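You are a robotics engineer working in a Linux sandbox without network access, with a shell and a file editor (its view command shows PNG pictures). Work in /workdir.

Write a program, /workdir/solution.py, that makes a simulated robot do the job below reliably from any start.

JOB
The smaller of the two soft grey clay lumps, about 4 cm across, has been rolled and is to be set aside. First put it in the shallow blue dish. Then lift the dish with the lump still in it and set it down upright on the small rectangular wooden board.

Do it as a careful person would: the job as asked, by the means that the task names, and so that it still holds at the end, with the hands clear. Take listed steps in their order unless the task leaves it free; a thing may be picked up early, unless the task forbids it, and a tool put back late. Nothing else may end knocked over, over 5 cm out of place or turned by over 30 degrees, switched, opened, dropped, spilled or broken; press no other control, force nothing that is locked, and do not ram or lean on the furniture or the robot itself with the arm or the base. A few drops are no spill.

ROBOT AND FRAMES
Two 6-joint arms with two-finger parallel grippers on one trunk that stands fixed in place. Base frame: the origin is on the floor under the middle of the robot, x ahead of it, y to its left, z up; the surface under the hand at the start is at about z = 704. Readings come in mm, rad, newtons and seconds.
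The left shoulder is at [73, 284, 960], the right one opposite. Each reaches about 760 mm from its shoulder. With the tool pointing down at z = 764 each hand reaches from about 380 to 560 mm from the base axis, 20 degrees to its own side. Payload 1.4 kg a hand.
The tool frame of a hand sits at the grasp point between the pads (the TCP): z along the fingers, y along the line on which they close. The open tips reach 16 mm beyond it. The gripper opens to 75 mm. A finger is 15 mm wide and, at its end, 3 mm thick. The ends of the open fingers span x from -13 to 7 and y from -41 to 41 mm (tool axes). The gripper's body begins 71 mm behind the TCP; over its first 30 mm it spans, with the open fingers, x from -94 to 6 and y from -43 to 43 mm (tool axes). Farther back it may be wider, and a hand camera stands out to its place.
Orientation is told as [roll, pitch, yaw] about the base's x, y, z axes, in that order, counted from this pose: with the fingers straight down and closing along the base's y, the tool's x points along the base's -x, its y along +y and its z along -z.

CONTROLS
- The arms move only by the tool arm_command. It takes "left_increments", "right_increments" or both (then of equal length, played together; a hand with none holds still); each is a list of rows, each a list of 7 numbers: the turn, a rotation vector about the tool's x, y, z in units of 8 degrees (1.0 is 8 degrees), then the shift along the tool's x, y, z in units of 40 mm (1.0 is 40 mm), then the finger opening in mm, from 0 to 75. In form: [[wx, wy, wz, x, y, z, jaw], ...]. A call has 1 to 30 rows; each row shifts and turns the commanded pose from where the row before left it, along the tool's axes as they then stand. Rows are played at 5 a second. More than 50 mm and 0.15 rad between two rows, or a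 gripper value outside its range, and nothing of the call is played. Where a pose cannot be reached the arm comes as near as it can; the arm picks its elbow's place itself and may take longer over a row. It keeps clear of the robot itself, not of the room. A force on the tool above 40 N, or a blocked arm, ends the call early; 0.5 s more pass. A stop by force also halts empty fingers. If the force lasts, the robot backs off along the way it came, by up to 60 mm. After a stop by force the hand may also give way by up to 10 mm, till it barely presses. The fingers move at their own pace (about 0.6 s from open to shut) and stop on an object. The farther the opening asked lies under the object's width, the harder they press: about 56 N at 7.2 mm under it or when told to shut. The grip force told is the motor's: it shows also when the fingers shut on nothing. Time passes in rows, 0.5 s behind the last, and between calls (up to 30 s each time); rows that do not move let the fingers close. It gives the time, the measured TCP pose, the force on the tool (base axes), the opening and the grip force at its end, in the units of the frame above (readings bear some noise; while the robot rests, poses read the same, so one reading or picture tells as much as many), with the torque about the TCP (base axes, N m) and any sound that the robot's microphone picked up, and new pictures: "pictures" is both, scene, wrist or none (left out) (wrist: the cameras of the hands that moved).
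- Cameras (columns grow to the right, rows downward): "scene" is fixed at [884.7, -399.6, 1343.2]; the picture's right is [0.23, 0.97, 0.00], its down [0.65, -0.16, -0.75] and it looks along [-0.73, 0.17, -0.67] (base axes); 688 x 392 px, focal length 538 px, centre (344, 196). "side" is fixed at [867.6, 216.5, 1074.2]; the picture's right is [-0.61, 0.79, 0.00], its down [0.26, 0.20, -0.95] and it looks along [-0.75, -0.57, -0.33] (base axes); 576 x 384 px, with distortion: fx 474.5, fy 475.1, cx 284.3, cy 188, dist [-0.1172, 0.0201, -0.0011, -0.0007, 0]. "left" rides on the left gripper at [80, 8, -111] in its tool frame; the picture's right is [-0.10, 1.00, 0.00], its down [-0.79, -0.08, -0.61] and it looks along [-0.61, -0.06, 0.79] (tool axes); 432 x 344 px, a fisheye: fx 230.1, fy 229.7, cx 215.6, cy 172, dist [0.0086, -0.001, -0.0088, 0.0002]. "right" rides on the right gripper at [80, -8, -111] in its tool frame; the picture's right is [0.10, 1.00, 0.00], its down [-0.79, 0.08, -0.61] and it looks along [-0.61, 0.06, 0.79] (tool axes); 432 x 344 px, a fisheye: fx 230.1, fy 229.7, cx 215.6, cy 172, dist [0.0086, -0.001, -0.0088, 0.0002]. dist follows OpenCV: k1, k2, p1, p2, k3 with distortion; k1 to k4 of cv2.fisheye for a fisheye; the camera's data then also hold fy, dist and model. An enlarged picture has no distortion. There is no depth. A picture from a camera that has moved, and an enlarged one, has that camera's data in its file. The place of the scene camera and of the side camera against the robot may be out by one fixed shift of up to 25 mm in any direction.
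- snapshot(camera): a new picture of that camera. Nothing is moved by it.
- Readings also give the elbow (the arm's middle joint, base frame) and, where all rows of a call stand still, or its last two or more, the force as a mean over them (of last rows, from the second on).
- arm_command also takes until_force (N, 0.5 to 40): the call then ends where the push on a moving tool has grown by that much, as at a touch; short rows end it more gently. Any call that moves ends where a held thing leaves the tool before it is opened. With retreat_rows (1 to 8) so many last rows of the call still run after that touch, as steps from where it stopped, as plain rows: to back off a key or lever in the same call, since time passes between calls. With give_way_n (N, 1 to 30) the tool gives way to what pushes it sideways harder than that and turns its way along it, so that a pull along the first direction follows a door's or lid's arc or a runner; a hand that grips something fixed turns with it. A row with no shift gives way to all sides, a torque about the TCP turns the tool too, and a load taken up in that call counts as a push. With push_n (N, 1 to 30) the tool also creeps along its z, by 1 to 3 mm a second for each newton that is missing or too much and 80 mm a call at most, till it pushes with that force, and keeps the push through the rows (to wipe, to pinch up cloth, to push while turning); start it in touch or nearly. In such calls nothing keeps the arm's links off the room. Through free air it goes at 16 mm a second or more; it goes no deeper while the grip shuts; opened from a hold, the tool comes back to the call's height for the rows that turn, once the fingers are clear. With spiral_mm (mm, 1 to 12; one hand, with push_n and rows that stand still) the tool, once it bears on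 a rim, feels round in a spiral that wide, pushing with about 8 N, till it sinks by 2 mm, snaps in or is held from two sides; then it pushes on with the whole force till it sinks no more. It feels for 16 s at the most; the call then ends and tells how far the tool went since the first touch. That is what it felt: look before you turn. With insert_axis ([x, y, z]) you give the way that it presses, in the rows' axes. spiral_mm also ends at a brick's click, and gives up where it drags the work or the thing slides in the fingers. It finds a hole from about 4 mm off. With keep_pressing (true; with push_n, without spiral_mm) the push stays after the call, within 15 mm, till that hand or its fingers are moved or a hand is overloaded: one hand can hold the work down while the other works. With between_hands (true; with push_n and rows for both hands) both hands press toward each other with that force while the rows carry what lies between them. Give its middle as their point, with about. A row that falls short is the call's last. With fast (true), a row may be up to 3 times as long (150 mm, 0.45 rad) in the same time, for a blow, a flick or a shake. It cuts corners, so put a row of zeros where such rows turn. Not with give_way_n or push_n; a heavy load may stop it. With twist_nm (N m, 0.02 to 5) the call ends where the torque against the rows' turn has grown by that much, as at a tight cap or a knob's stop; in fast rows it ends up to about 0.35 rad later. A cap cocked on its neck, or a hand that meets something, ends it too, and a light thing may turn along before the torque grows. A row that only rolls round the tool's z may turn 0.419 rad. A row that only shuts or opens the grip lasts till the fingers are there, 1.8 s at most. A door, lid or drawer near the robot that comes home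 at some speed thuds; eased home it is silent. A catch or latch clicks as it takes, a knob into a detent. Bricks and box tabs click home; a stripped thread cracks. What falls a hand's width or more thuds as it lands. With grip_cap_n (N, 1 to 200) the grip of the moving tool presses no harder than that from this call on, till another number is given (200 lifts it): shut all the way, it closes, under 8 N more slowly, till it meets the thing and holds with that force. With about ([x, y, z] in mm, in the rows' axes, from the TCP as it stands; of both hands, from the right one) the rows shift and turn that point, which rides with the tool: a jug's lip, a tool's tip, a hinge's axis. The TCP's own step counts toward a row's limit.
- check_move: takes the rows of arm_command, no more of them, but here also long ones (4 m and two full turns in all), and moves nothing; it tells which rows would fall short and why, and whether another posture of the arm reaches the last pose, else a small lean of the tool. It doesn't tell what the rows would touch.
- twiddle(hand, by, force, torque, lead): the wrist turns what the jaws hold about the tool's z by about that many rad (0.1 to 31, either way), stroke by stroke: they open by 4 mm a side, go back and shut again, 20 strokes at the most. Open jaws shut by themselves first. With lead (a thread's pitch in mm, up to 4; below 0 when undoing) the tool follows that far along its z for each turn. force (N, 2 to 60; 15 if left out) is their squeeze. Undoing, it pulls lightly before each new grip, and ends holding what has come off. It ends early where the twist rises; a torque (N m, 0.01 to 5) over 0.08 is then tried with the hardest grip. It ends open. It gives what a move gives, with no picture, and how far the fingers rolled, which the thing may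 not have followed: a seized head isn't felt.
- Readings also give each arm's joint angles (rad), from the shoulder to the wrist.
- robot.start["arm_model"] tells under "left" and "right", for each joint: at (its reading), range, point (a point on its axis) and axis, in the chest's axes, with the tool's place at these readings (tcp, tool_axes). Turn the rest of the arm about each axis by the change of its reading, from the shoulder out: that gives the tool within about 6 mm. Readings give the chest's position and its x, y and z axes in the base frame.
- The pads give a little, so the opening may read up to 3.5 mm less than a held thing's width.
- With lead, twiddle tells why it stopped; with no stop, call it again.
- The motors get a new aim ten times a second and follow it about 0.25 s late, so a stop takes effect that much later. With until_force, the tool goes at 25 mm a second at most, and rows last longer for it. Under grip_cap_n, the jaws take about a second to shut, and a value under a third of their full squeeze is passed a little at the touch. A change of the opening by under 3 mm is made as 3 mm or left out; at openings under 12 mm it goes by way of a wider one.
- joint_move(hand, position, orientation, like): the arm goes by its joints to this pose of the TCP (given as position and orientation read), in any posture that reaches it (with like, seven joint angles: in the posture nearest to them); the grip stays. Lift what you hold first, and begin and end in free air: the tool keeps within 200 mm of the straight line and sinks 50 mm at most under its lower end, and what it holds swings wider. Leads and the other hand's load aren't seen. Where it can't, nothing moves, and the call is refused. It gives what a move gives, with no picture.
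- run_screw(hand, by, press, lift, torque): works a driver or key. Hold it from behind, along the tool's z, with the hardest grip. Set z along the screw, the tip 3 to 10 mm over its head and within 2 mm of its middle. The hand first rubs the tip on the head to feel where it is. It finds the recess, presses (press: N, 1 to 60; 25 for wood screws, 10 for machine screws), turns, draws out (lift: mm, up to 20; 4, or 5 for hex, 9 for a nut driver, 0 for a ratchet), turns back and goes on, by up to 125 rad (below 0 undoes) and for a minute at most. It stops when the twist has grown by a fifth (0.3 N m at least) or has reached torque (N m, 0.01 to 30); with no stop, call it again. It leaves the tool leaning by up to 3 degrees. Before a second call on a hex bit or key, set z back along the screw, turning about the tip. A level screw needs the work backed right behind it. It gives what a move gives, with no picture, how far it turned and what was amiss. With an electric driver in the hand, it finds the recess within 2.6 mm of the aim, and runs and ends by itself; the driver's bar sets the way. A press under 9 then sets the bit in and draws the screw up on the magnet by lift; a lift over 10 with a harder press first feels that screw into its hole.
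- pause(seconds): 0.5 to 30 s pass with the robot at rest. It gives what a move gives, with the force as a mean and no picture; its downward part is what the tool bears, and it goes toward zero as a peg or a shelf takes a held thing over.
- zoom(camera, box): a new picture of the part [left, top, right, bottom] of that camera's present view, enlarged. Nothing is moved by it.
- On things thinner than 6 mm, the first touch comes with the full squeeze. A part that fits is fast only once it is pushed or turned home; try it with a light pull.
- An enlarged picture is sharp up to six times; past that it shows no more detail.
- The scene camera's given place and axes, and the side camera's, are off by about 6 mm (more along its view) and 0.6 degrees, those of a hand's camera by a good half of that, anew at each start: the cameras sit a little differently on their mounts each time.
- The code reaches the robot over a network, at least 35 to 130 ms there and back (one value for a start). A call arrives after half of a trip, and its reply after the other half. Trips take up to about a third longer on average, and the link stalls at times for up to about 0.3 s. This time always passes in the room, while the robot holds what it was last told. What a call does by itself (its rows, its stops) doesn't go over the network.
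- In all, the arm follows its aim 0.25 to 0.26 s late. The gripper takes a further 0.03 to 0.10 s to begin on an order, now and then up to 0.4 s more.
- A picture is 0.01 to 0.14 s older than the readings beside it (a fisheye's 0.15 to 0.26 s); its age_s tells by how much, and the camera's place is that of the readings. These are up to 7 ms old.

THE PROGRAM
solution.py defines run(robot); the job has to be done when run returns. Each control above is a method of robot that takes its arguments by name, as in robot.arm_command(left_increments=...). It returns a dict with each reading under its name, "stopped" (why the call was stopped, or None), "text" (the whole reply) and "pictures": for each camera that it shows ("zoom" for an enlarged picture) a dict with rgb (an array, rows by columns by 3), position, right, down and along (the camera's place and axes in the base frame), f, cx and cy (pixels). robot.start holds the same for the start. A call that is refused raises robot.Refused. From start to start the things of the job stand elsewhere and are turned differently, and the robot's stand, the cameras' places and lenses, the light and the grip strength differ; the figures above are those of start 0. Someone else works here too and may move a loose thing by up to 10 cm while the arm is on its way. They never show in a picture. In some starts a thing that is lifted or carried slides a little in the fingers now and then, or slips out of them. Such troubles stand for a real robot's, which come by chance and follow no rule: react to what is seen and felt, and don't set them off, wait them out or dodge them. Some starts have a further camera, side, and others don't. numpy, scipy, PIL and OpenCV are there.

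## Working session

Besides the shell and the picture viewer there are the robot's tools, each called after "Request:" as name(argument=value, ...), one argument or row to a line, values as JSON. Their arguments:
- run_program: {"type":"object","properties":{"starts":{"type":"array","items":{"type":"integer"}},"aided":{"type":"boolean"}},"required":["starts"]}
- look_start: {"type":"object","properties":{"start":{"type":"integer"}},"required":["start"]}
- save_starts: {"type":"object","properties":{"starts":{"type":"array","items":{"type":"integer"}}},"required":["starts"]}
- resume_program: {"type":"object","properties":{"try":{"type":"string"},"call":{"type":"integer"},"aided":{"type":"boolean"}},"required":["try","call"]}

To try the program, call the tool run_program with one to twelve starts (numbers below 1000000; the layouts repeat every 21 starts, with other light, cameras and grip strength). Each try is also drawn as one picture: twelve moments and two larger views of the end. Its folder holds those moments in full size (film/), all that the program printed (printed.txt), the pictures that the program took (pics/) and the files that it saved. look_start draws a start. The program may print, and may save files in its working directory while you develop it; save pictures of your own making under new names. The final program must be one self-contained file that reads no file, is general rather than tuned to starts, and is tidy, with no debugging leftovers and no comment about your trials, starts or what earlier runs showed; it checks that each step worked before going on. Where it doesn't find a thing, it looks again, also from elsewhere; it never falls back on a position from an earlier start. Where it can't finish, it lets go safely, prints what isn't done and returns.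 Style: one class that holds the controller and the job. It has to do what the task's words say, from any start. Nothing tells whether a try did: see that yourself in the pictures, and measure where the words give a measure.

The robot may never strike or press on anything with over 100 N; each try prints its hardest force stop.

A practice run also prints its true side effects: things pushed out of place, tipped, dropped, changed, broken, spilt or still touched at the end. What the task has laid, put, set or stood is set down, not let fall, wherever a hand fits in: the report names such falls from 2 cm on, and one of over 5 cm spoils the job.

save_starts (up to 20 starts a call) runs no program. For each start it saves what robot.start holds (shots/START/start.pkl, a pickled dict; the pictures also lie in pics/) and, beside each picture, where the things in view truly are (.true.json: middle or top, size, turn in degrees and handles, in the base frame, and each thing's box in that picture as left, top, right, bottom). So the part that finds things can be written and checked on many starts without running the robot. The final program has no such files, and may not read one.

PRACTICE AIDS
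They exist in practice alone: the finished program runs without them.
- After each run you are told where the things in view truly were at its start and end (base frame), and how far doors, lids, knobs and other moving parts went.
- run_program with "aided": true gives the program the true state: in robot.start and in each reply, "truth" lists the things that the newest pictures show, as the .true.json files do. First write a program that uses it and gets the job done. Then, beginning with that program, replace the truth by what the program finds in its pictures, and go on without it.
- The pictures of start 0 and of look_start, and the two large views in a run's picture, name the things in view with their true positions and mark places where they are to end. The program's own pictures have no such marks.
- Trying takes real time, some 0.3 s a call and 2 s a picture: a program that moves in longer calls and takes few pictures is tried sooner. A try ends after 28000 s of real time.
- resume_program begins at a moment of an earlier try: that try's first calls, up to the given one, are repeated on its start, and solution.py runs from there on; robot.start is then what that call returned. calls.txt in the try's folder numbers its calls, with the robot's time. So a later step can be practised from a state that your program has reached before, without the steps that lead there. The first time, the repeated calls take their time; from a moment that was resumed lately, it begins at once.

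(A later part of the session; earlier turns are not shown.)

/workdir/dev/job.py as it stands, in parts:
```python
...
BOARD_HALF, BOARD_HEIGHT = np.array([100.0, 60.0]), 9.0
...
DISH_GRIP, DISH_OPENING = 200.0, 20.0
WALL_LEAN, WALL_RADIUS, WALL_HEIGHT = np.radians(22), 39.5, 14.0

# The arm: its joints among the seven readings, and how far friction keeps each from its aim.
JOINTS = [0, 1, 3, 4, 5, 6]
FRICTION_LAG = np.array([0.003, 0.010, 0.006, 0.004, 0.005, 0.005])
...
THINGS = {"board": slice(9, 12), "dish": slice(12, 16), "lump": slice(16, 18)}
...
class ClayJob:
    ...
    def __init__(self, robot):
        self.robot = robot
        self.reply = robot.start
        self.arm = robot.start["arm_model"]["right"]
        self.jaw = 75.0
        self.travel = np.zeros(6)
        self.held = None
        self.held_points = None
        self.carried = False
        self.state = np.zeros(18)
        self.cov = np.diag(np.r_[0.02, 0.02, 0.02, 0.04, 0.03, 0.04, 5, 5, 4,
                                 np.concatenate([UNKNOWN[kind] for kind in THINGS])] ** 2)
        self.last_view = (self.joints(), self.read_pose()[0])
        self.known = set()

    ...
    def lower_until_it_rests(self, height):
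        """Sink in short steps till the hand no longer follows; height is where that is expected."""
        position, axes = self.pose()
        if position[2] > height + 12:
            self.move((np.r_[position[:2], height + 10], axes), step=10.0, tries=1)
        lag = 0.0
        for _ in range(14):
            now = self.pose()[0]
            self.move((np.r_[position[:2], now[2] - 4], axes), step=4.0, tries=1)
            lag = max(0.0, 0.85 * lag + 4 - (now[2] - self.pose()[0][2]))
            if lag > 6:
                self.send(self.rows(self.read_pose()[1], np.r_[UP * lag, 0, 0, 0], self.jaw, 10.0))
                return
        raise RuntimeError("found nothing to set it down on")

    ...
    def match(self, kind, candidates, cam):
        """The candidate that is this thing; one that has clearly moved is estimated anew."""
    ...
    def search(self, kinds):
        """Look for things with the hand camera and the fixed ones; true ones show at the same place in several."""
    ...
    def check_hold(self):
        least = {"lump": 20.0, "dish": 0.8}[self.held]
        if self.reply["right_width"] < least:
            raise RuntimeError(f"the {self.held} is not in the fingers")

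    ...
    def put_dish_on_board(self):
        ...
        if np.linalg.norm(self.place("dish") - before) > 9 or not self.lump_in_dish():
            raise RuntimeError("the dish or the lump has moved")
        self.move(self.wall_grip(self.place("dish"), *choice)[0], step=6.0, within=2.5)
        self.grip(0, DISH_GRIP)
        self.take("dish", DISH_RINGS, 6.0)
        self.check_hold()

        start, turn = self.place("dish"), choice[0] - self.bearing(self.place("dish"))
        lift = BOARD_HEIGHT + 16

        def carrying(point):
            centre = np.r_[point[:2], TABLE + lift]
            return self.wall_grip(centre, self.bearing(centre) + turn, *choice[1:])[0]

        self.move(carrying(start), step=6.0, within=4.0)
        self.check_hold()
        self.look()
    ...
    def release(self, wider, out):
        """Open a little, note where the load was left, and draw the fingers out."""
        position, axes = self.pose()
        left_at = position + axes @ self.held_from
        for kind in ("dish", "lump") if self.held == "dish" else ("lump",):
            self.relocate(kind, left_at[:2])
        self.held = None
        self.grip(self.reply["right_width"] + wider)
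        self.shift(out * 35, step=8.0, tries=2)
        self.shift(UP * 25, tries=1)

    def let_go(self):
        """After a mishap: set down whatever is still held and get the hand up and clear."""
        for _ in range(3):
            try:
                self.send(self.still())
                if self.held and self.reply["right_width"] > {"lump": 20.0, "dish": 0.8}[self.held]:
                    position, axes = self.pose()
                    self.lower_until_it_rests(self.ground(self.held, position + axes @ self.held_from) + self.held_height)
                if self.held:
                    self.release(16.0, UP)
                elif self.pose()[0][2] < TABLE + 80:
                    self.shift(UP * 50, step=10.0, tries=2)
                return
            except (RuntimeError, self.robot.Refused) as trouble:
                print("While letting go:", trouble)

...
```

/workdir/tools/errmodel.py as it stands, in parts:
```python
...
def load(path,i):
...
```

```bash
cd /workdir && cat dev/patch.py tools/mk.sh && ls runs && cat runs/005_start0/printed.txt | head -120
```

```text
# ======== development wrapper ========
import pickle, time
np.set_printoptions(suppress=True, linewidth=220, precision=1)
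NAMES = {'lump': 'small clay lump', 'dish': 'blue pinch pot', 'board': 'small ware board'}
class Dev(ClayJob):
    truth = {}
    log = []
    def note(self, r):
        for t in r.get('truth', []) or []:
            for k, n in NAMES.items():
                if t['name'] == n: self.truth[k] = t
    def send(self, rows, pictures='none', **o):
        try: super().send(rows, pictures, **o)
        finally:
            self.note(self.reply); self.log.append(self.reply)
    def move(self, target, **o):
        n = len(self.log)
        e = super().move(target, **o)
        d = self.twist(target, self.pose())
        print(f"  {self.reply['clock']:.1f} move", target[0], 'err', d[:3], np.degrees(d[3:]), 'n', len(self.log) - n, 'F', self.reply['right_force'], 'w', self.reply['right_width'])
        return e
    def look(self):
        s = super().look()
        out = ''
        for k in THINGS:
            if k in s: out += f" {k}({s[k]:.2f}) {self.place(k)}"
            if k in self.truth:
                t = self.truth[k]
                if k in s: out += f" e{self.place(k)[:2] - t['centre'][:2]}"
                if self.held and k != 'board': out += f" [{k} true {t['centre']} tilt {t.get('tilt')} top {t.get('top_z')}]"
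        print(f"  {self.reply['clock']:.1f} LOOK tcpE {self.state[TCP_ERROR]} rotE {np.degrees(self.forward(self.joints())[1][3:] @ self.state[:6])}{out}")
        return s
    def grip(self, opening, force=None):
        w = super().grip(opening, force)
        print(f"  {self.reply['clock']:.1f} GRIP {opening:.0f} cap {force} -> {w} N {self.reply['right_gripper_force']} at {self.pose()[0]}")
        if self.robot.start.get('truth'):
            self.note(self.robot.snapshot(camera='right')); print('      true', {k: (t['centre'], t.get('tilt'), t.get('top_z')) for k, t in self.truth.items()})
        return w
    def choose(self, options, what):
        c = super().choose(options, what)
        cost = [o[0] for o in options if o[2] is c][0]
        print('  choose', what, round(cost, 2), 'best', round(min(o[0] for o in options), 2), np.array([np.degrees(c[0]), c[1], np.degrees(c[2])]) if isinstance(c, tuple) else Rotation.from_matrix(c @ TOOL_DOWN).as_euler('ZXY', degrees=True))
        return c
    def search(self, kinds):
        super().search(kinds); print('  search', list(kinds), [self.place(k) for k in kinds])
    def relocate(self, kind, shape):
        print('  relocate', kind, self.place(kind)[:2], '->', np.array(shape[:2])); super().relocate(kind, shape)

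def run(robot):
    job = Dev(robot); job.note(robot.start)
    try: job.run()
    finally:
        pickle.dump([robot.start] + job.log, open('log.pkl', 'wb'))
#!/bin/sh
cd /workdir
if [ "$1" = dev ]; then cat dev/job.py dev/patch.py > solution.py; else cp dev/job.py solution.py; fi
python3 -c "import ast;ast.parse(open('solution.py').read())"
003_start0
004_start12
004_start13
004_start4
004_start6
005_start0
  relocate board [0. 0.] -> [ 387.8 -455.1]
  relocate dish [0. 0.] -> [ 431.1 -114.7]
  relocate lump [0. 0.] -> [ 314.9 -159.1]
  search ['board', 'dish', 'lump'] [array([ 387.8, -455.1,  704. ]), array([ 431.1, -114.7,  704. ]), array([ 314.9, -159.1,  704. ])]
  5.7 move [ 343.  -284.9  894. ] err [1.7 1.  1. ] [ 0.2 -0.4  0. ] n 1 F [0.4, -1.1, 0.8] w 0.0
  relocate board [ 387.8 -455.1] -> [ 393.2 -445.5]
  relocate dish [ 431.1 -114.7] -> [439.4 -96.2]
  relocate lump [ 314.9 -159.1] -> [ 320.3 -142.3]
  6.5 LOOK tcpE [ 0.5 -0.2 -1.1] rotE [ 1.4  3.7 -0. ] board(0.98) [ 377.8 -436.1  704. ] e[ 2.8 -1.1] dish(1.00) [427.4 -94.1 704. ] e[-8.6 -2.1] lump(0.95) [ 309.7 -135.7  704. ] e[-5.3 -4.7]
  choose lump 0.05 best 0.05 [ 33.4   0.  -15. ]
  10.4 move [ 309.7 -135.7  774. ] err [-1.3 -1.3 -1.5] [-0.4  0.1 -0. ] n 2 F [-0.5, -0.6, -0.1] w 66.0
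  relocate dish [427.4 -94.1] -> [445.2 -69.1]
  relocate lump [ 309.7 -135.7] -> [ 315.3 -117. ]
  11.3 LOOK tcpE [ 0.9  0.1 -5.1] rotE [-0.9  4.6 -0.2] dish(0.57) [435.3 -76.4 704. ] e[-0.7 15.6] lump(0.98) [ 312.7 -119.2  704. ] e[-2.3 11.8]
  12.6 move [ 312.7 -119.2  774. ] err [1.3 2.  1.6] [ 0.5 -0.6  0.4] n 1 F [-2.1, -2.7, 0.8] w 66.0
  13.5 LOOK tcpE [ 0.9 -0.1 -5. ] rotE [-1.1  4.4  0. ] dish(0.58) [435.9 -75.5 704. ] e[-0.1 16.5] lump(1.00) [ 312.8 -118.9  704. ] e[-2.2 12.1]
  14.4 LOOK tcpE [ 0.9 -0.2 -5.2] rotE [-1.   4.3  0.1] dish(0.60) [436.2 -75.2 704. ] e[ 0.2 16.8] lump(1.00) [ 312.7 -118.9  704. ] e[-2.3 12.1]
  16.2 move [ 312.7 -118.9  742. ] err [1.5 1.7 1.7] [ 0.2 -0.3  0.1] n 1 F [0.9, -0.6, 1.9] w 66.0
  17.1 LOOK tcpE [ 1.2 -0.2 -5.1] rotE [-1.   4.3  0. ] dish(0.35) [436.2 -75.3 704. ] e[ 0.2 16.7] lump(1.00) [ 312.6 -118.8  704. ] e[-2.4 12.2]
  20.1 move [ 312.6 -118.8  724. ] err [ 0.1 -1.4 -0.6] [-0.2 -0.  -0. ] n 2 F [0.1, -0.4, -1.3] w 66.0
  24.2 GRIP 0 cap 5.0 -> 37.2 N 3.3 at [ 312.7 -119.8  723.5]
      true {'lump': ([315.0, -130.0, 715.0], None, 731.0), 'dish': ([436.0, -92.0, 720.0], 0, None), 'board': ([375.0, -435.0, 708.0], 0, None)}
  26.4 move [ 312.7 -119.8  765.5] err [1.3 0.6 0.7] [-0.2  0.1  0.1] n 1 F [-0.6, -0.4, -3.6] w 37.2
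  choose dish 0.07 best 0.07 [ 30.9   0.  -15. ]
  29.2 move [436.2 -75.3 765.5] err [0.6 0.6 2.4] [ 0.3 -0.2  0.5] n 1 F [-5.2, -1.8, 0.7] w 37.2
  30.1 LOOK tcpE [ 3.9  4.6 -7.2] rotE [-0.4  4.4 -0.9] dish(0.63) [435.6 -78.3 704. ] e[-0.4 13.7] [dish true [436.0, -92.0, 720.0] tilt 0 top None] [lump true [437.0, -84.0, 760.0] tilt None top 776.0]
  32.3 move [435.6 -78.3 765.5] err [-0.5 -0.8 -0.1] [0.1 0.3 0. ] n 2 F [-0.5, -0.3, -2.8] w 37.2
  33.2 LOOK tcpE [ 3.1  5.3 -7.6] rotE [-0.5  4.4 -0.6] dish(0.59) [435.2 -77.9 704. ] e[-0.8 14.1] [dish true [436.0, -92.0, 720.0] tilt 0 top None] [lump true [432.0, -93.0, 758.0] tilt None top 774.0]
  34.1 LOOK tcpE [ 2.9  5.4 -7.9] rotE [-0.5  4.5 -0.5] dish(0.59) [435.1 -77.9 704. ] e[-0.9 14.1] [dish true [436.0, -92.0, 720.0] tilt 0 top None] [lump true [432.0, -93.0, 759.0] tilt None top 775.0]
  37.2 move [435.1 -77.9 738. ] err [-0.7 -0.6 -1.2] [-0.1  0.1 -0. ] n 2 F [-0.7, 0.2, 0.9] w 37.2
  38.5 move [434.4 -78.5 732.7] err [0.4 0.5 0.8] [ 0.  -0.   0.1] n 1 F [-0.9, -0.5, 1.7] w 37.2
  39.7 move [434.4 -78.5 729.5] err [0.6 0.3 0.9] [ 0.1 -0.1  0.1] n 1 F [0.7, 0.1, 0.7] w 37.2
  41.0 move [434.4 -78.5 726.4] err [-0.2 -0.2  0.5] [ 0.1 -0.1  0.1] n 1 F [-0.1, 0.4, 1.1] w 37.2
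  42.0 move [434.4 -78.5 722.9] err [-0.2 -0.1  1.2] [0.  0.  0.1] n 1 F [-2.5, -1.7, 2.0] w 37.2
  43.3 move [434.4 -78.5 720.1] err [-0.5 -0.1  3.2] [-0.1  0.2  0.1] n 1 F [-5.1, -3.2, 5.8] w 37.2
  44.6 move [434.4 -78.5 719.3] err [-0.5 -0.1  3.5] [-0.1  0.2  0. ] n 1 F [-4.2, -1.9, 8.2] w 37.2
  relocate lump [ 312.1 -119. ] -> [433.8 -77.4]
  46.7 GRIP 47 cap None -> 47.0 N 0.0 at [434.9 -77.9 723.9]
      true {'lump': ([435.0, -96.0, 720.0], None, 735.0), 'dish': ([439.0, -95.0, 720.0], 0, None), 'board': ([375.0, -435.0, 708.0], 0, None)}
  48.9 move [434.9 -77.9 758.9] err [ 0.2  0.3 -2.3] [-0.  0.  0.] n 1 F [1.1, 2.0, -2.4] w 47.3
  49.9 move [435.1 -77.6 781.6] err [ 0.  -0.3 -1. ] [ 0.1 -0.1  0.1] n 1 F [0.2, 0.0, -1.4] w 47.3
  52.5 move [ 374.8 -256.9  894. ] err [0.9 0.7 0.4] [ 0.2 -0.1  0.3] n 1 F [3.4, 1.4, -0.6] w 11.3
  relocate dish [435.1 -77.9] -> [433.9 -95.9]
  relocate lump [433.8 -77.4] -> [431.9 -94. ]
  53.4 LOOK tcpE [ 0.5 -0.4 -2.5] rotE [ 1.2  4.3 -0.8] board(0.95) [ 374.5 -436.4  704. ] e[-0.5 -1.4] dish(0.65) [433.5 -98.4 704. ] e[-4.5 -3.4] lump(0.75) [431.2 -97.7 708.5] e[-3.8 -2.7]
  choose dish 0.25 best 0.25 [-16.6   1.   15. ]
  56.5 move [ 412.1 -155.7  771.3] err [ 0.3 -0.7 -1. ] [ 0.1 -0.1  0.9] n 1 F [0.5, -0.4, 1.9] w 19.9
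  relocate dish [433.5 -98.4] -> [440.3 -83.9]
  relocate lump [431.2 -97.7] -> [438.7 -82.7]
  57.4 LOOK tcpE [ 1.2 -0.1 -7.1] rotE [ 0.6  5.  -0.1] dish(0.79) [434.9 -87.1 704. ] e[-3.1  7.9] lump(0.80) [432.8 -86.5 708.5] e[-2.2  8.5]
  59.6 move [ 413.5 -144.4  771.3] err [ 1.2 -0.3  0.8] [ 0.  -0.3 -0.1] n 2 F [0.3, 0.9, -2.6] w 19.9
  60.5 LOOK tcpE [ 0.3  0.1 -8.1] rotE [ 0.7  5.3 -0.7] dish(0.75) [435.8 -88.  704. ] e[-2.2  7. ] lump(0.84) [434.2 -87.4 708.5] e[-0.8  7.6]
  61.5 LOOK tcpE [ 0.3  0.2 -8.1] rotE [ 0.7  5.4 -0.7] dish(0.75) [435.8 -88.2 704. ] e[-2.2  6.8] lump(0.88) [434.6 -87.4 708.5] e[-0.4  7.6]
  63.3 move [ 416.5 -138.3  752.7] err [ 0.5 -0.5  0.1] [ 0.1 -0.4  0.5] n 1 F [-2.0, -1.5, 2.2] w 19.9
  64.1 LOOK tcpE [ 1.5 -1.1 -7.7] rotE [ 0.6  5.6 -0.6] dish(0.67) [435.8 -88.  704. ] e[-2.2  7. ] lump(0.72) [434.4 -87.3 708.5] e[-0.6  7.7]
  65.9 move [ 418.9 -130.2  732.3] err [-0.4 -0.2  1. ] [-0.   0.2  0.3] n 1 F [-3.3, -2.0, 2.3] w 19.9
  68.6 GRIP 0 cap 200.0 -> 6.0 N 56.0 at [ 419.9 -129.8  732.4]
      true {'lump': ([423.0, -93.0, 723.0], None, 738.0), 'dish': ([436.0, -94.0, 723.0], 7, None), 'board': ([375.0, -435.0, 708.0], 0, None)}
  70.8 move [ 418.9 -130.2  757.3] err [-2.4 -2.  -2.4] [-0.3  0.7  0.4] n 1 F [-0.1, 1.8, -1.0] w 3.6
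  71.6 LOOK tcpE [ 1.5 -1.1 -7.7] rotE [ 0.5  5.6 -0.7] [dish true [429.0, -90.0, 733.0] tilt 7 top None] [lump true [419.0, -80.0, 735.0] tilt None top 750.0]
  73.8 move [ 357.5 -149.8  757.3] err [-2.6 -0.9 -1.6] [-0.4  0.3  0.2] n 1 F [2.8, 2.0, -2.9] w 3.6
  74.7 LOOK tcpE [ 3.  -9.3 -7. ] rotE [ 0.4  5.7 -0.6] board(0.24) [ 373.  -436.5  704. ] e[-2.  -1.5] [dish true [366.0, -108.0, 734.0] tilt 7 top None] [lump true [356.0, -98.0, 735.0] tilt None top 750.0]
  relocate board [ 373.  -436.5] -> [ 373.2 -436.3]
  search ['board'] [array([ 373.2, -436.3,  704. ])]
  78.4 move [ 345.9 -253.5  757.3] err [-0.4  1.5 -1.8] [ 0.5 -0.   0.5] n 1 F [2.3, 0.5, -2.1] w 3.6
  79.2 LOOK tcpE [  3.8 -11.4  -7.3] rotE [ 2.2  4.4 -0.6] board(0.70) [ 373.7 -445.6  704. ] e[ -1.3 -10.6] [dish true [369.0, -199.0, 734.0] tilt 8 top None] [lump true [362.0, -187.0, 736.0] tilt None top 751.0]
  82.2 move [ 335.5 -352.2  757.3] err [ 1.8 -1.1 -2.2] [ 0.3  0.6 -0.6] n 1 F [-0.8, 0.5, -2.1] w 3.6
  83.0 LOOK tcpE [ 4.  -5.3 -7.1] rotE [ 3.5  3.4 -0.6] board(0.47) [ 373.7 -446.   704. ] e[ -1.3 -11. ] [dish true [375.0, -303.0, 734.0] tilt 6 top None] [lump true [372.0, -290.0, 735.0] tilt None top 750.0]
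  85.8 move [ 329.8 -448.8  757.3] err [-0.8  3.  -0.3] [ 0.2 -0.   0.2] n 1 F [-0.9, 2.7, -0.3] w 3.6
  86.7 LOOK tcpE [ 5.9 -0.2 -6.1] rotE [ 4.6  2.1 -0.7] board(0.46) [ 373.9 -446.3  704. ] e[ -1.1 -11.3] [dish true [378.0, -410.0, 736.0] tilt 7 top None] [lump true [380.0, -397.0, 737.0] tilt None top 752.0]
  88.0 move [ 329.7 -457.1  757.3] err [ 0.3 -0.4 -0.3] [-0.1 -0.2  0.3] n 1 F [-1.2, 2.3, 0.8] w 3.6
  89.0 LOOK tcpE [ 6.2  0.3 -5.9] rotE [ 4.7  1.9 -0.8] board(0.43) [ 373.9 -446.4  704. ] e[ -1.1 -11.4] [dish true [379.0, -428.0, 735.0] tilt 7 top None] [lump true [381.0, -414.0, 736.0] tilt None top 751.0]
  89.9 LOOK tcpE [ 6.3  0.3 -5.9] rotE [ 4.7  1.9 -0.8] board(0.43) [ 374.  -446.4  704. ] e[ -1.  -11.4] [dish true [379.0, -428.0, 735.0] tilt 7 top None] [lump true [381.0, -414.0, 736.0] tilt None top 751.0]
  91.1 move [ 330.5 -457.   751.4] err [ 3.2 -2.4  2.3] [-0.4 -0.7  0.2] n 1 F [-2.0, 2.9, 0.6] w 3.6
  92.5 move [ 330.5 -457.   749.7] err [ 2.5 -2.2  3.1] [-0.2 -1.   0.2] n 1 F [0.4, -0.2, 4.4] w 3.6
  93.8 move [ 330.5 -457.   748.8] err [ 2.9 -1.4  3.5] [-0.2 -1.   0.3] n 1 F [-1.9, -0.4, 5.2] w 3.6
  relocate dish [438.6 -97.2] -> [ 377.4 -446.5]
  relocate lump [437.2 -96.5] -> [ 377.4 -446.5]
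  96.1 GRIP 20 cap None -> 19.4 N 0.1 at [ 329.7 -454.3  750.9]
      true {'lump': ([385.0, -417.0, 730.0], None, 745.0), 'dish': ([383.0, -429.0, 729.0], 0, None), 'board': ([375.0, -435.0, 708.0], 0, None)}
  98.3 move [ 317.3 -458.6  783.3] err [0.6 0.8 3.4] [ 0.4 -0.1  0.3] n 1 F [1.5, -0.4, -1.0] w 19.4
  99.4 move [ 317.9 -457.8  811.8] err [-0.5  0.1 -0.4] [-0.1 -0.1  0. ] n 1 F [0.2, 1.3, -3.1] w 19.4
  102.7 move [ 345.7 -446.5  894. ] err [-1.3 -0.5 -1.4] [-0.8 -0.1  0.3] n 1 F [-3.8, 2.7, -0.6] w 0.0
  relocate lump [ 377.4 -446.5] -> [ 385.  -426.4]
  103.5 LOOK tcpE [ 4.7 -1.1 -0.6] rotE [ 3.4  3.  -2.2] board(0.70) [ 373.8 -446.4  704. ] e[ -1.2 -11.4] dish(0.78) [ 381.1 -440.7  713. ] e[ -1.9 -11.7] lump(1.00) [ 386.1 -427.3  717.5] e[  1.1 -10.3]
Done: the dish stands on the board with the lump in it.
```

```bash
cd /workdir && sed -n 305,475p dev/job.py; ls runs/005_start0 runs/005_start0/film
```

```text
        disc = cv2.getStructuringElement(cv2.MORPH_ELLIPSE, (5, 5))
        mask = cv2.morphologyEx(mask.astype(np.uint8), cv2.MORPH_OPEN, disc)
        steps = np.arange(-6, 7.1, 0.5)
        corner = (PLAN_X[0], PLAN_Y[0])
        for contour in cv2.findContours(mask, cv2.RETR_EXTERNAL, cv2.CHAIN_APPROX_NONE)[0]:
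            if not least < cv2.contourArea(contour) < most:
                continue
            points = contour[:, 0].astype(float)
            along = np.roll(points, -5, 0) - np.roll(points, 5, 0)
            normal = along[:, ::-1] * (-1, 1) / (np.linalg.norm(along, axis=1, keepdims=True) + 1e-6)
            stride = 1 + len(points) // 120
            points, normal = points[::stride], normal[::stride]
            probes = (points[:, None] + steps[:, None] * normal[:, None]).astype(np.float32)
            profile = cv2.remap(signal, probes, None, cv2.INTER_LINEAR)
            inner, outer = profile[:, :7].mean(1, keepdims=True), profile[:, -5:].mean(1, keepdims=True)
            inside = np.clip(2.5 * (profile - outer) / np.maximum(inner - outer, 0.1) - 0.75, 0, 1)
            edge = points + normal * (steps[0] - 0.25 + 0.5 * inside.sum(1, keepdims=True))
            hull = cv2.convexHull(contour)
            good = cv2.remap(clear.astype(np.uint8), probes, None, cv2.INTER_NEAREST)[:, -5:].all(1)
            good &= np.array([cv2.pointPolygonTest(hull, tuple(point), True) < 4 for point in points])
            if good.sum() >= 12:
                yield {"region": cv2.drawContours(np.zeros_like(mask), [contour], -1, 1, -1) > 0,
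                       "edge": edge[good][:, ::-1] + corner, "border": points[:, ::-1] + corner,
                       "length": good.sum() * stride}

    @staticmethod
    def gap(kind, shape, base, origin, rays, scale=1.0):
        """How far rays pass outside a thing that stands at this height (below 0: through it)."""
        rings = {"dish": DISH_RINGS, "lump": LUMP_RINGS, "board": np.array([[BOARD_HEIGHT], [3.0]])}[kind]
        reach = (base + rings[:, :1] - origin[2]) / rays[:, 2]
        dx = origin[0] + rays[:, 0] * reach - shape[0]
        dy = origin[1] + rays[:, 1] * reach - shape[1]
        if kind == "board":
            c, s = np.cos(shape[2]), np.sin(shape[2])
            return np.maximum(abs(dx * c + dy * s) - scale * BOARD_HALF[0],
                              abs(dy * c - dx * s) - scale * BOARD_HALF[1]).min(0)
        r2 = dx * dx + dy * dy + 1e-9
        if len(shape) == 4:
            scale = scale + (shape[2] * (dx * dx - dy * dy) + shape[3] * 2 * dx * dy) / r2
        return (np.sqrt(r2) - rings[:, 1:] * scale).min(0)

    def fit(self, kind, blob, cam, base):
        """Fit a thing to a patch. The score is about the share of its outline that was found."""
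        origin = cam["origin"]
        rays, border = (np.c_[blob[key], np.full(len(blob[key]), PLAN_Z)] - origin for key in ("edge", "border"))
        centre, _, angle = cv2.minAreaRect(blob["border"].astype(np.float32))
        guesses = [[*centre, np.radians(angle + a)] for a in (0, 90)] if kind == "board" else [[*centre]]

        def misfit(v):
            beyond = np.maximum(self.gap(kind, v[1:], base, origin, border, v[0]) - 3, 0)
            return np.r_[self.gap(kind, v[1:], base, origin, rays, v[0]), beyond, np.full(20, (v[0] - 1) / 0.04)]

        best = min((least_squares(misfit, [1.0, *guess], loss="soft_l1", max_nfev=25,
                                  x_scale=[0.02, 1, 1, 0.01][:len(guess) + 1]) for guess in guesses),
                   key=lambda result: result.cost)
        fitting = abs(best.fun[:len(rays)]) < 4.5
        perimeter = {"board": 4 * BOARD_HALF.sum(), "dish": 260, "lump": 110}[kind]
        share = min(len(rays) / len(border), blob["length"] / perimeter)
        score = share * fitting.mean() ** 2 * np.exp(-((best.x[0] - 1) / 0.3) ** 2)
        return {"shape": best.x[1:], "rays": rays[fitting] @ cam["axes"], "score": score, "base": base}

    def detect(self, cam):
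        """Everything in a picture that could be the board, the dish or the lump."""
        rgb, seen = self.plan_view(cam)
        red, green, blue = cv2.split(rgb)
        chroma = (blue - red) / (blue + red)
        is_blue = seen & (chroma > 0.11) & (blue > 1.25) & (green > 1.1 * red) & (blue > 0.95 * green)
        is_pale = seen & (chroma < -0.04) & (red > 1.75) & (red > 0.97 * green)
        is_table = seen & (red < 1.75) & (abs(chroma) < 0.12) & (green < 1.18 * red)
        patches = {
            "board": [blob for blob in self.blobs(is_pale, red, is_table, 3000, 40000)
                      if np.mean(chroma[blob["region"]] < -0.22) > 0.15],
            "dish": self.blobs(is_blue, blue - red, seen & ~is_blue, 1500, 16000),
            "lump": [blob for blob in self.blobs(is_pale, red, is_table | (seen & (chroma > 0.02)), 500, 3200)
                     if np.median(chroma[blob["region"]]) > -0.22 and np.median(red[blob["region"]]) > 2.0],
        }
        found = {kind: [] for kind in THINGS}
        for kind, blobs in patches.items():
            for blob in blobs:
                match = self.fit(kind, blob, cam, TABLE)
                base = self.ground(kind, match["shape"])
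                found[kind].append(match if base == TABLE else self.fit(kind, blob, cam, base))
        return found

    # ---------------------------------------------------------------- what is where

    def place(self, kind):
        """The middle of a thing's underside."""
        shape = self.state[THINGS[kind]]
        return np.r_[shape[:2], self.ground(kind, shape)]

    def over_board(self, point):
        """How far a point lies within the board's edges."""
        x, y, yaw = self.state[THINGS["board"]]
        local = self.turn(UP * -yaw)[:2, :2] @ (point[:2] - (x, y))
        return np.min(BOARD_HALF - abs(local))

    def ground(self, kind, point):
        """The height at which a thing rests when it is put at this point."""
        if kind == "lump" and "dish" in self.known:
            if np.linalg.norm(point[:2] - self.place("dish")[:2]) < 32:
                return self.place("dish")[2] + DISH_FLOOR
        if kind != "board" and "board" in self.known and self.over_board(point) > 0:
            return TABLE + BOARD_HEIGHT
        return TABLE

    def relocate(self, kind, shape):
        """Start a thing's estimate anew from a rough place."""
        part = THINGS[kind]
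        self.state[part] = np.r_[shape, 0, 0][:part.stop - part.start]
        self.cov[part] = self.cov[:, part] = 0
        self.cov[part, part] = np.diag(np.square(UNKNOWN[kind]))
        self.known.add(kind)

    def loosen(self, kind, by):
        """Allow for a thing having been shifted by about so many mm."""
        for index in range(THINGS[kind].start, THINGS[kind].start + 2):
            self.cov[index, index] += by ** 2

    def match(self, kind, candidates, cam):
        """The candidate that is this thing; one that has clearly moved is estimated anew."""
        shape = self.state[THINGS[kind]]
        for candidate in sorted(candidates, key=lambda c: np.linalg.norm(c["shape"][:2] - shape[:2]) / 250 - c["score"]):
            moved = np.linalg.norm(candidate["shape"][:2] - shape[:2])
            if len(candidate["rays"]) < 10 or candidate["score"] < 0.12:
                continue
            gaps = self.gap(kind, shape, candidate["base"], cam["origin"], candidate["rays"] @ cam["axes"].T)
            if np.percentile(abs(gaps), 90) < 12:
                return candidate
            if candidate["score"] > 0.42 and moved < 140:
                self.relocate(kind, candidate["shape"])
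                return candidate
        return None

    def update(self, cam, matches):
        """Fit the reading errors and the things' places to the outlines in a hand picture."""
        axes = self.forward(self.joints())[1][3:]
        tcp = cam["tool"][0]
        root = np.linalg.cholesky(self.cov)

        def misfit(v):
            change = root @ v
            turn = self.turn(axes @ change[JOINT_ERROR])
            origin = tcp + change[TCP_ERROR] + turn @ (cam["origin"] - tcp)
            terms = [v]
            for kind, match in matches.items():
                scatter, count = OUTLINE[kind]
                gaps = self.gap(kind, (self.state + change)[THINGS[kind]], match["base"], origin,
                                match["rays"] @ (turn @ cam["axes"]).T) / scatter
                terms.append(gaps / (1 + (gaps / 2) ** 2) ** 0.25 * np.sqrt(count * match["score"] / len(gaps)))
            return np.concatenate(terms)

        result = least_squares(misfit, np.zeros(len(self.state)), max_nfev=30)
        self.state = self.state + root @ result.x
        self.cov = root @ np.linalg.inv(result.jac.T @ result.jac) @ root.T

    def look(self):
        """Take a hand picture at rest, update the estimates and tell which things it showed."""
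        self.send(self.still(), pictures="wrist")
        angles, position = self.joints(), self.read_pose()[0]
        turned = abs(angles - self.last_view[0])
        drift = 0.4 + 0.03 * np.linalg.norm(position - self.last_view[1]) + 3 * turned[3:].max()
        self.cov[:9, :9] += np.diag(np.r_[0.001 + 0.012 * turned, drift, drift, 0.6 * drift] ** 2)
        self.last_view = (angles, position)
        cam = self.camera(self.reply, "right")
        found = self.detect(cam)
        matches = {kind: self.match(kind, found[kind], cam) for kind in THINGS
                   if kind in self.known and self.held not in (kind, "dish") or kind == "board"}
        matches = {kind: match for kind, match in matches.items() if match}
        if matches:
            self.update(cam, matches)
runs/005_start0:
calls.txt
film
film.png
log.pkl
pics
printed.txt
solution.py

runs/005_start0/film:
00_0s.png
01_9s.png
02_14s.png
03_26s.png
04_38s.png
05_50s.png
06_57s.png
07_69s.png
08_75s.png
09_88s.png
10_94s.png
11_104s.png
```

View /workdir/runs/005_start0/film.png

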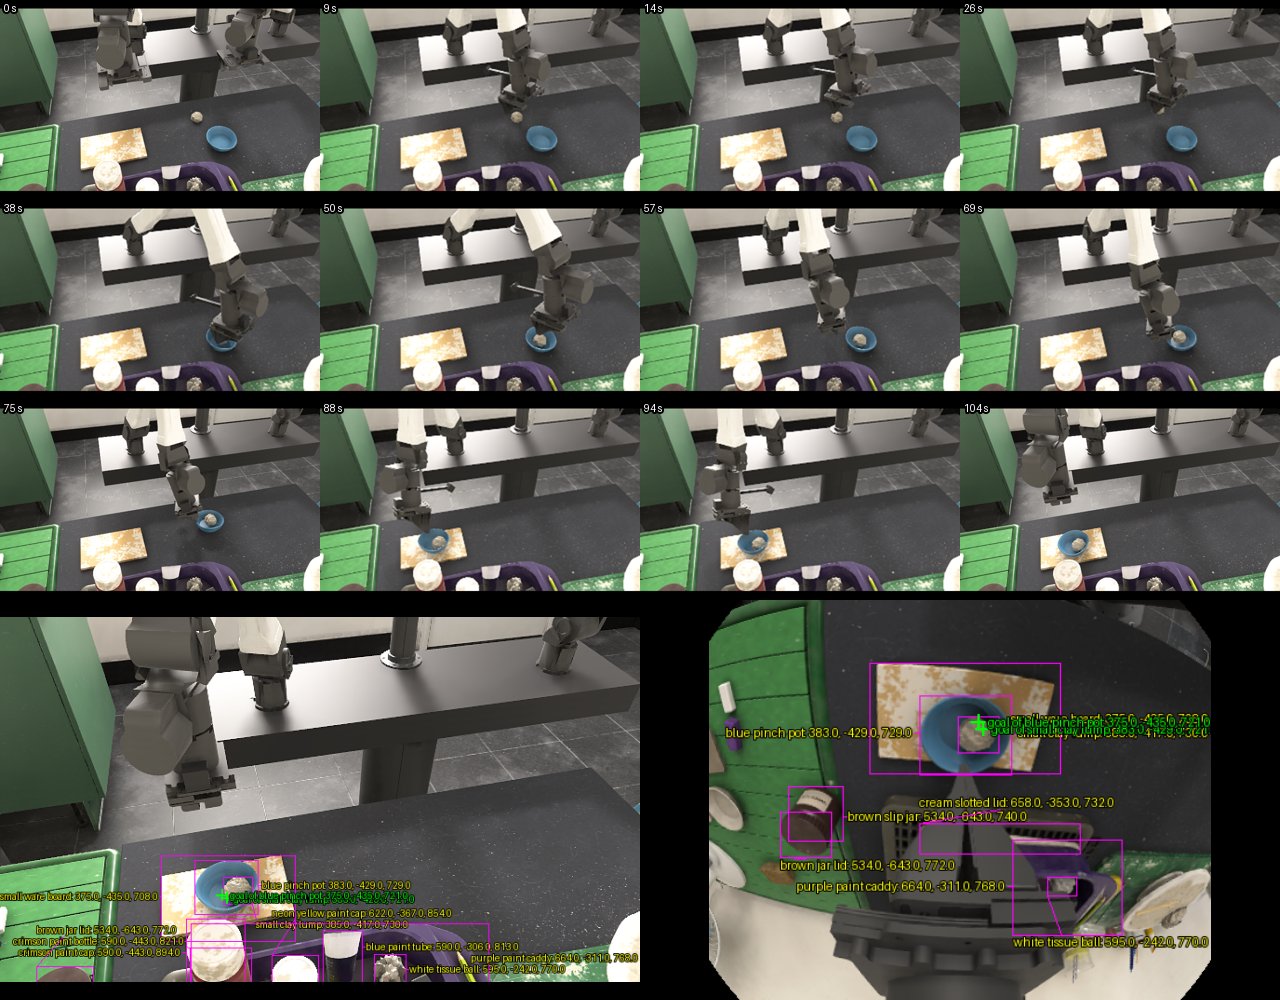

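```bash
cd /workdir && ls runs/005_start0/pics; cat runs/005_start0/calls.txt | head -90; python3 - <<'E'
import pickle
L=pickle.load(open('runs/005_start0/log.pkl','rb'))
print(L[0]['truth'])
print(L[-1]['text'])
E
```

```text
000_left.json
000_left.png
000_right.json
000_right.png
000_scene.json
000_scene.png
000_side.json
000_side.png
002_right.json
002_right.png
003_scene.json
003_scene.png
004_side.json
004_side.png
006_right.json
006_right.png
011_right.json
011_right.png
013_right.json
013_right.png
014_right.json
014_right.png
017_right.json
017_right.png
022_right.json
022_right.png
027_right.json
027_right.png
031_right.json
031_right.png
032_right.json
032_right.png
045_right.json
045_right.png
050_right.json
050_right.png
054_right.json
054_right.png
057_right.json
057_right.png
058_right.json
058_right.png
061_right.json
061_right.png
065_right.json
065_right.png
067_right.json
067_right.png
070_right.json
070_right.png
071_right.json
071_right.png
072_scene.json
072_scene.png
073_side.json
073_side.png
075_right.json
075_right.png
078_right.json
078_right.png
080_right.json
080_right.png
083_right.json
083_right.png
084_right.json
084_right.png
091_right.json
091_right.png
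096_right.json
096_right.png
1 3.0 s arm_command
2 3.2 s snapshot
3 3.5 s snapshot
4 3.8 s snapshot
5 5.7 s arm_command
6 6.5 s arm_command
7 6.9 s check_move
8 9.4 s arm_command
9 10.4 s arm_command
10 11.3 s arm_command
11 12.6 s arm_command
12 13.5 s arm_command
13 14.4 s arm_command
14 16.2 s arm_command
15 17.1 s arm_command
16 18.8 s arm_command
17 20.1 s arm_command
18 24.2 s arm_command
19 24.3 s snapshot
20 26.4 s arm_command
21 26.6 s check_move
22 29.2 s arm_command
23 30.1 s arm_command
24 31.2 s arm_command
25 32.3 s arm_command
26 33.2 s arm_command
27 34.1 s arm_command
28 36.1 s arm_command
29 37.2 s arm_command
30 38.5 s arm_command
31 39.7 s arm_command
32 41.0 s arm_command
33 42.0 s arm_command
34 43.3 s arm_command
35 44.6 s arm_command
36 45.4 s arm_command
37 46.7 s arm_command
38 46.8 s snapshot
39 48.9 s arm_command
40 49.9 s arm_command
41 52.5 s arm_command
42 53.4 s arm_command
43 54.0 s check_move
44 56.5 s arm_command
45 57.4 s arm_command
46 58.5 s arm_command
47 59.6 s arm_command
48 60.5 s arm_command
49 61.5 s arm_command
50 63.3 s arm_command
51 64.1 s arm_command
52 65.9 s arm_command
53 68.6 s arm_command
54 68.7 s snapshot
55 70.8 s arm_command
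56 71.6 s arm_command
57 73.8 s arm_command
58 74.7 s arm_command
59 75.0 s snapshot
60 75.2 s snapshot
61 75.5 s snapshot
62 78.4 s arm_command
63 79.2 s arm_command
64 82.2 s arm_command
65 83.0 s arm_command
66 85.8 s arm_command
67 86.7 s arm_command
68 88.0 s arm_command
69 89.0 s arm_command
70 89.9 s arm_command
71 91.1 s arm_command
72 92.5 s arm_command
73 93.8 s arm_command
74 94.6 s arm_command
75 96.1 s arm_command
76 96.2 s snapshot
77 98.3 s arm_command
78 99.4 s arm_command
79 102.7 s arm_command
80 103.5 s arm_command
[{'name': 'small clay lump', 'centre': [315.0, -131.0, 714.0], 'corners': [[330.0, -118.0, 712.0], [308.0, -110.0, 713.0], [300.0, -145.0, 705.0], [329.0, -148.0, 713.0]], 'top_z': 730.0}, {'name': 'blue pinch pot', 'centre': [436.0, -92.0, 720.0], 'size': [96.0, 91.0, 31.0], 'yaw': 146.0, 'tilt': 0, 'foot_top_z': [704.0, 735.0]}, {'name': 'small ware board', 'centre': [375.0, -435.0, 708.0], 'size': [200.0, 120.0, 9.0], 'yaw': -90.0, 'tilt': 0, 'foot_top_z': [704.0, 713.0]}, {'name': 'crimson paint cap', 'centre': [590.0, -443.0, 894.0], 'size': [56.0, 56.0, 30.0], 'yaw': -90.0, 'tilt': 0, 'foot_top_z': [879.0, 909.0]}, {'name': 'crimson paint bottle', 'centre': [590.0, -443.0, 821.0], 'size': [60.0, 60.0, 165.0], 'yaw': -90.0, 'tilt': 0, 'foot_top_z': [739.0, 904.0]}, {'name': 'blue paint tube', 'centre': [590.0, -306.0, 813.0], 'size': [43.0, 30.0, 128.0], 'yaw': -98.0, 'tilt': 180, 'foot_top_z': [749.0, 877.0]}, {'name': 'neon yellow paint cap', 'centre': [622.0, -367.0, 854.0], 'size': [49.0, 49.0, 24.0], 'yaw': -90.0, 'tilt': 0, 'foot_top_z': [842.0, 866.0]}, {'name': 'neon yellow paint bottle', 'centre': [622.0, -367.0, 800.0], 'size': [52.0, 52.0, 122.0], 'yaw': -90.0, 'tilt': 0, 'foot_top_z': [739.0, 861.0]}, {'name': "blue tube's cap",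 'centre': [590.0, -306.0, 752.0], 'size': [31.0, 30.0, 25.0], 'yaw': -98.0, 'tilt': 180, 'foot_top_z': [739.0, 764.0]}, {'name': 'white tissue ball', 'centre': [595.0, -242.0, 770.0], 'size': [40.0, 42.0, 62.0], 'yaw': -90.0, 'tilt': 0, 'foot_top_z': [739.0, 801.0]}, {'name': 'fixative spray button', 'centre': [662.0, -444.0, 902.0], 'handles': [[662.0, -444.0, 911.0]], 'moves': 'slides', 'axis': [0.0, 0.0, -1.0], 'now': -0.0, 'shut_open': [0.0, 3.0]}, {'name': 'fixative spray', 'centre': [662.0, -444.0, 814.0], 'size': [53.0, 53.0, 150.0], 'yaw': -98.0, 'tilt': 0, 'foot_top_z': [739.0, 889.0]}, {'name': 'brown jar lid', 'centre': [534.0, -643.0, 772.0], 'size': [77.0, 77.0, 14.0], 'yaw': -90.0, 'tilt': 0, 'foot_top_z': [765.0, 779.0]}, {'name': 'dark purple paint cap', 'centre': [685.0, -280.0, 845.0], 'size': [54.0, 54.0, 17.0], 'yaw': -90.0, 'tilt': 0, 'foot_top_z': [837.0, 854.0]}, {'name': 'purple paint caddy', 'centre': [664.0, -311.0, 768.0], 'size': [344.0, 232.0, 64.0], 'yaw': -90.0, 'tilt': 0, 'foot_top_z': [736.0, 800.0]}, {'name': 'cream slotted lid', 'centre': [658.0, -353.0, 732.0], 'size': [266.0, 236.0, 8.0], 'yaw': -95.0, 'tilt': 0, 'foot_top_z': [728.0, 736.0]}]
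clock: 103.5
left_position: [310.5, 380.8, 963.3]
left_orientation: [0.009, -0.005, 0.004]
left_force: [-1.1, -0.2, 0.0]
left_mean force: [-0.99, -0.37, -0.21]
left_ft_torque: [0.08, -0.04, 0.02]
left_width: 74.9
left_gripper_force: 0.0
left_joint angles: [-0.265, 0.122, 0.0, 1.761, 1.251, 1.578, -0.262]
left_elbow: [110.1, 314.0, 1222.2]
right_position: [339.0, -447.2, 899.1]
right_orientation: [-0.075, -0.054, 0.038]
right_force: [-3.4, 1.2, -1.0]
right_mean force: [-3.93, 1.92, -0.36]
right_ft_torque: [0.01, -0.07, -0.07]
right_width: 0.0
right_gripper_force: 38.1
right_joint angles: [-0.403, 0.281, 0.0, 1.822, 0.956, 1.616, -0.442]
right_elbow: [145.9, -337.0, 1213.9]
right joints allow a turn about the tool's z of: [2.618, -1.571]
chest position: [0.1, -0.3, 960.0]
chest axes: [[1.0, 0.0, 0.0], [0.0, 1.0, 0.0], [0.0, 0.0, 1.0]]
```

```bash
cd /workdir && python3 - <<'E'
s=open('dev/job.py').read()
s=s.replace("np.radians(22), 39.5, 14.0","np.radians(27), 39.5, 15.0")
s=s.replace("""        self.held = None
        self.held_points = None
        self.carried = False
""","""        self.held = self.held_from = self.held_points = self.held_height = None
        self.carried = False
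""")
s=s.replace("""        matches = {kind: self.match(kind, found[kind], cam) for kind in THINGS
                   if kind in self.known and self.held not in (kind, "dish") or kind == "board"}
""","""        matches = {kind: self.match(kind, found[kind], cam) for kind in THINGS
                   if kind in self.known and kind not in LOAD[self.held]}
""")
s=s.replace("""        for kind in ("dish", "lump") if self.held == "dish" else ("lump",):
""","""        for kind in LOAD[self.held]:
""")
s=s.replace("""
# The arm: its""","""# What rides with the hand when it holds a thing, and the least opening that shows it is there.
LOAD = {None: (), "lump": ("lump",), "dish": ("dish", "lump")}
LEAST_WIDTH = {"lump": 20.0, "dish": 0.8}

# The arm: its""")
s=s.replace("""        least = {"lump": 20.0, "dish": 0.8}[self.held]
        if self.reply["right_width"] < least:""","""        if self.reply["right_width"] < LEAST_WIDTH[self.held]:""")
s=s.replace("""{"lump": 20.0, "dish": 0.8}[self.held]:""","""LEAST_WIDTH[self.held]:""")
s=s.replace("lift = BOARD_HEIGHT + 16","lift = BOARD_HEIGHT + 26")
s=s.replace("if lag > 6:","if lag > 5:")
open('dev/job.py','w').write(s)
p=open('dev/patch.py').read()
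p=p.replace("""top {t.get('top_z')}]""","""z {t.get('top_z') or t.get('foot_top_z')}]""")
open('dev/patch.py','w').write(p)
E
tools/mk.sh dev; cat > tools/summ.py <<'E'
import sys,glob,re,os
# compact summary of dev runs
for d in sorted(glob.glob(f'/workdir/runs/{sys.argv[1]}*')):
    L=open(d+'/printed.txt').read().splitlines()
    print('==',os.path.basename(d), 'lines',len(L))
    tilts=[];lows=[]
    for i,l in enumerate(L):
        if not l.startswith(' '): print('  ',l[:200])
        elif 'choose' in l: print('  ',l.strip())
        elif 'GRIP' in l:
            t=L[i+1] if i+1<len(L) and 'true' in L[i+1] else ''
            t=re.sub(r"[\'\(\)\{\}]|None,? ?|\.0|true",'',t).strip()
            print('  ',re.sub(' +',' ',l.strip()),'|',t)
        m=re.search(r'dish true \[.*?\] tilt (\d+) z \[([\d.]+)',l)
        if m and float(m.group(2))>706: tilts.append(int(m.group(1))); lows.append(float(m.group(2)))
    print('   carry tilts',tilts,'low',lows)
E
```

```text
(no output)
```

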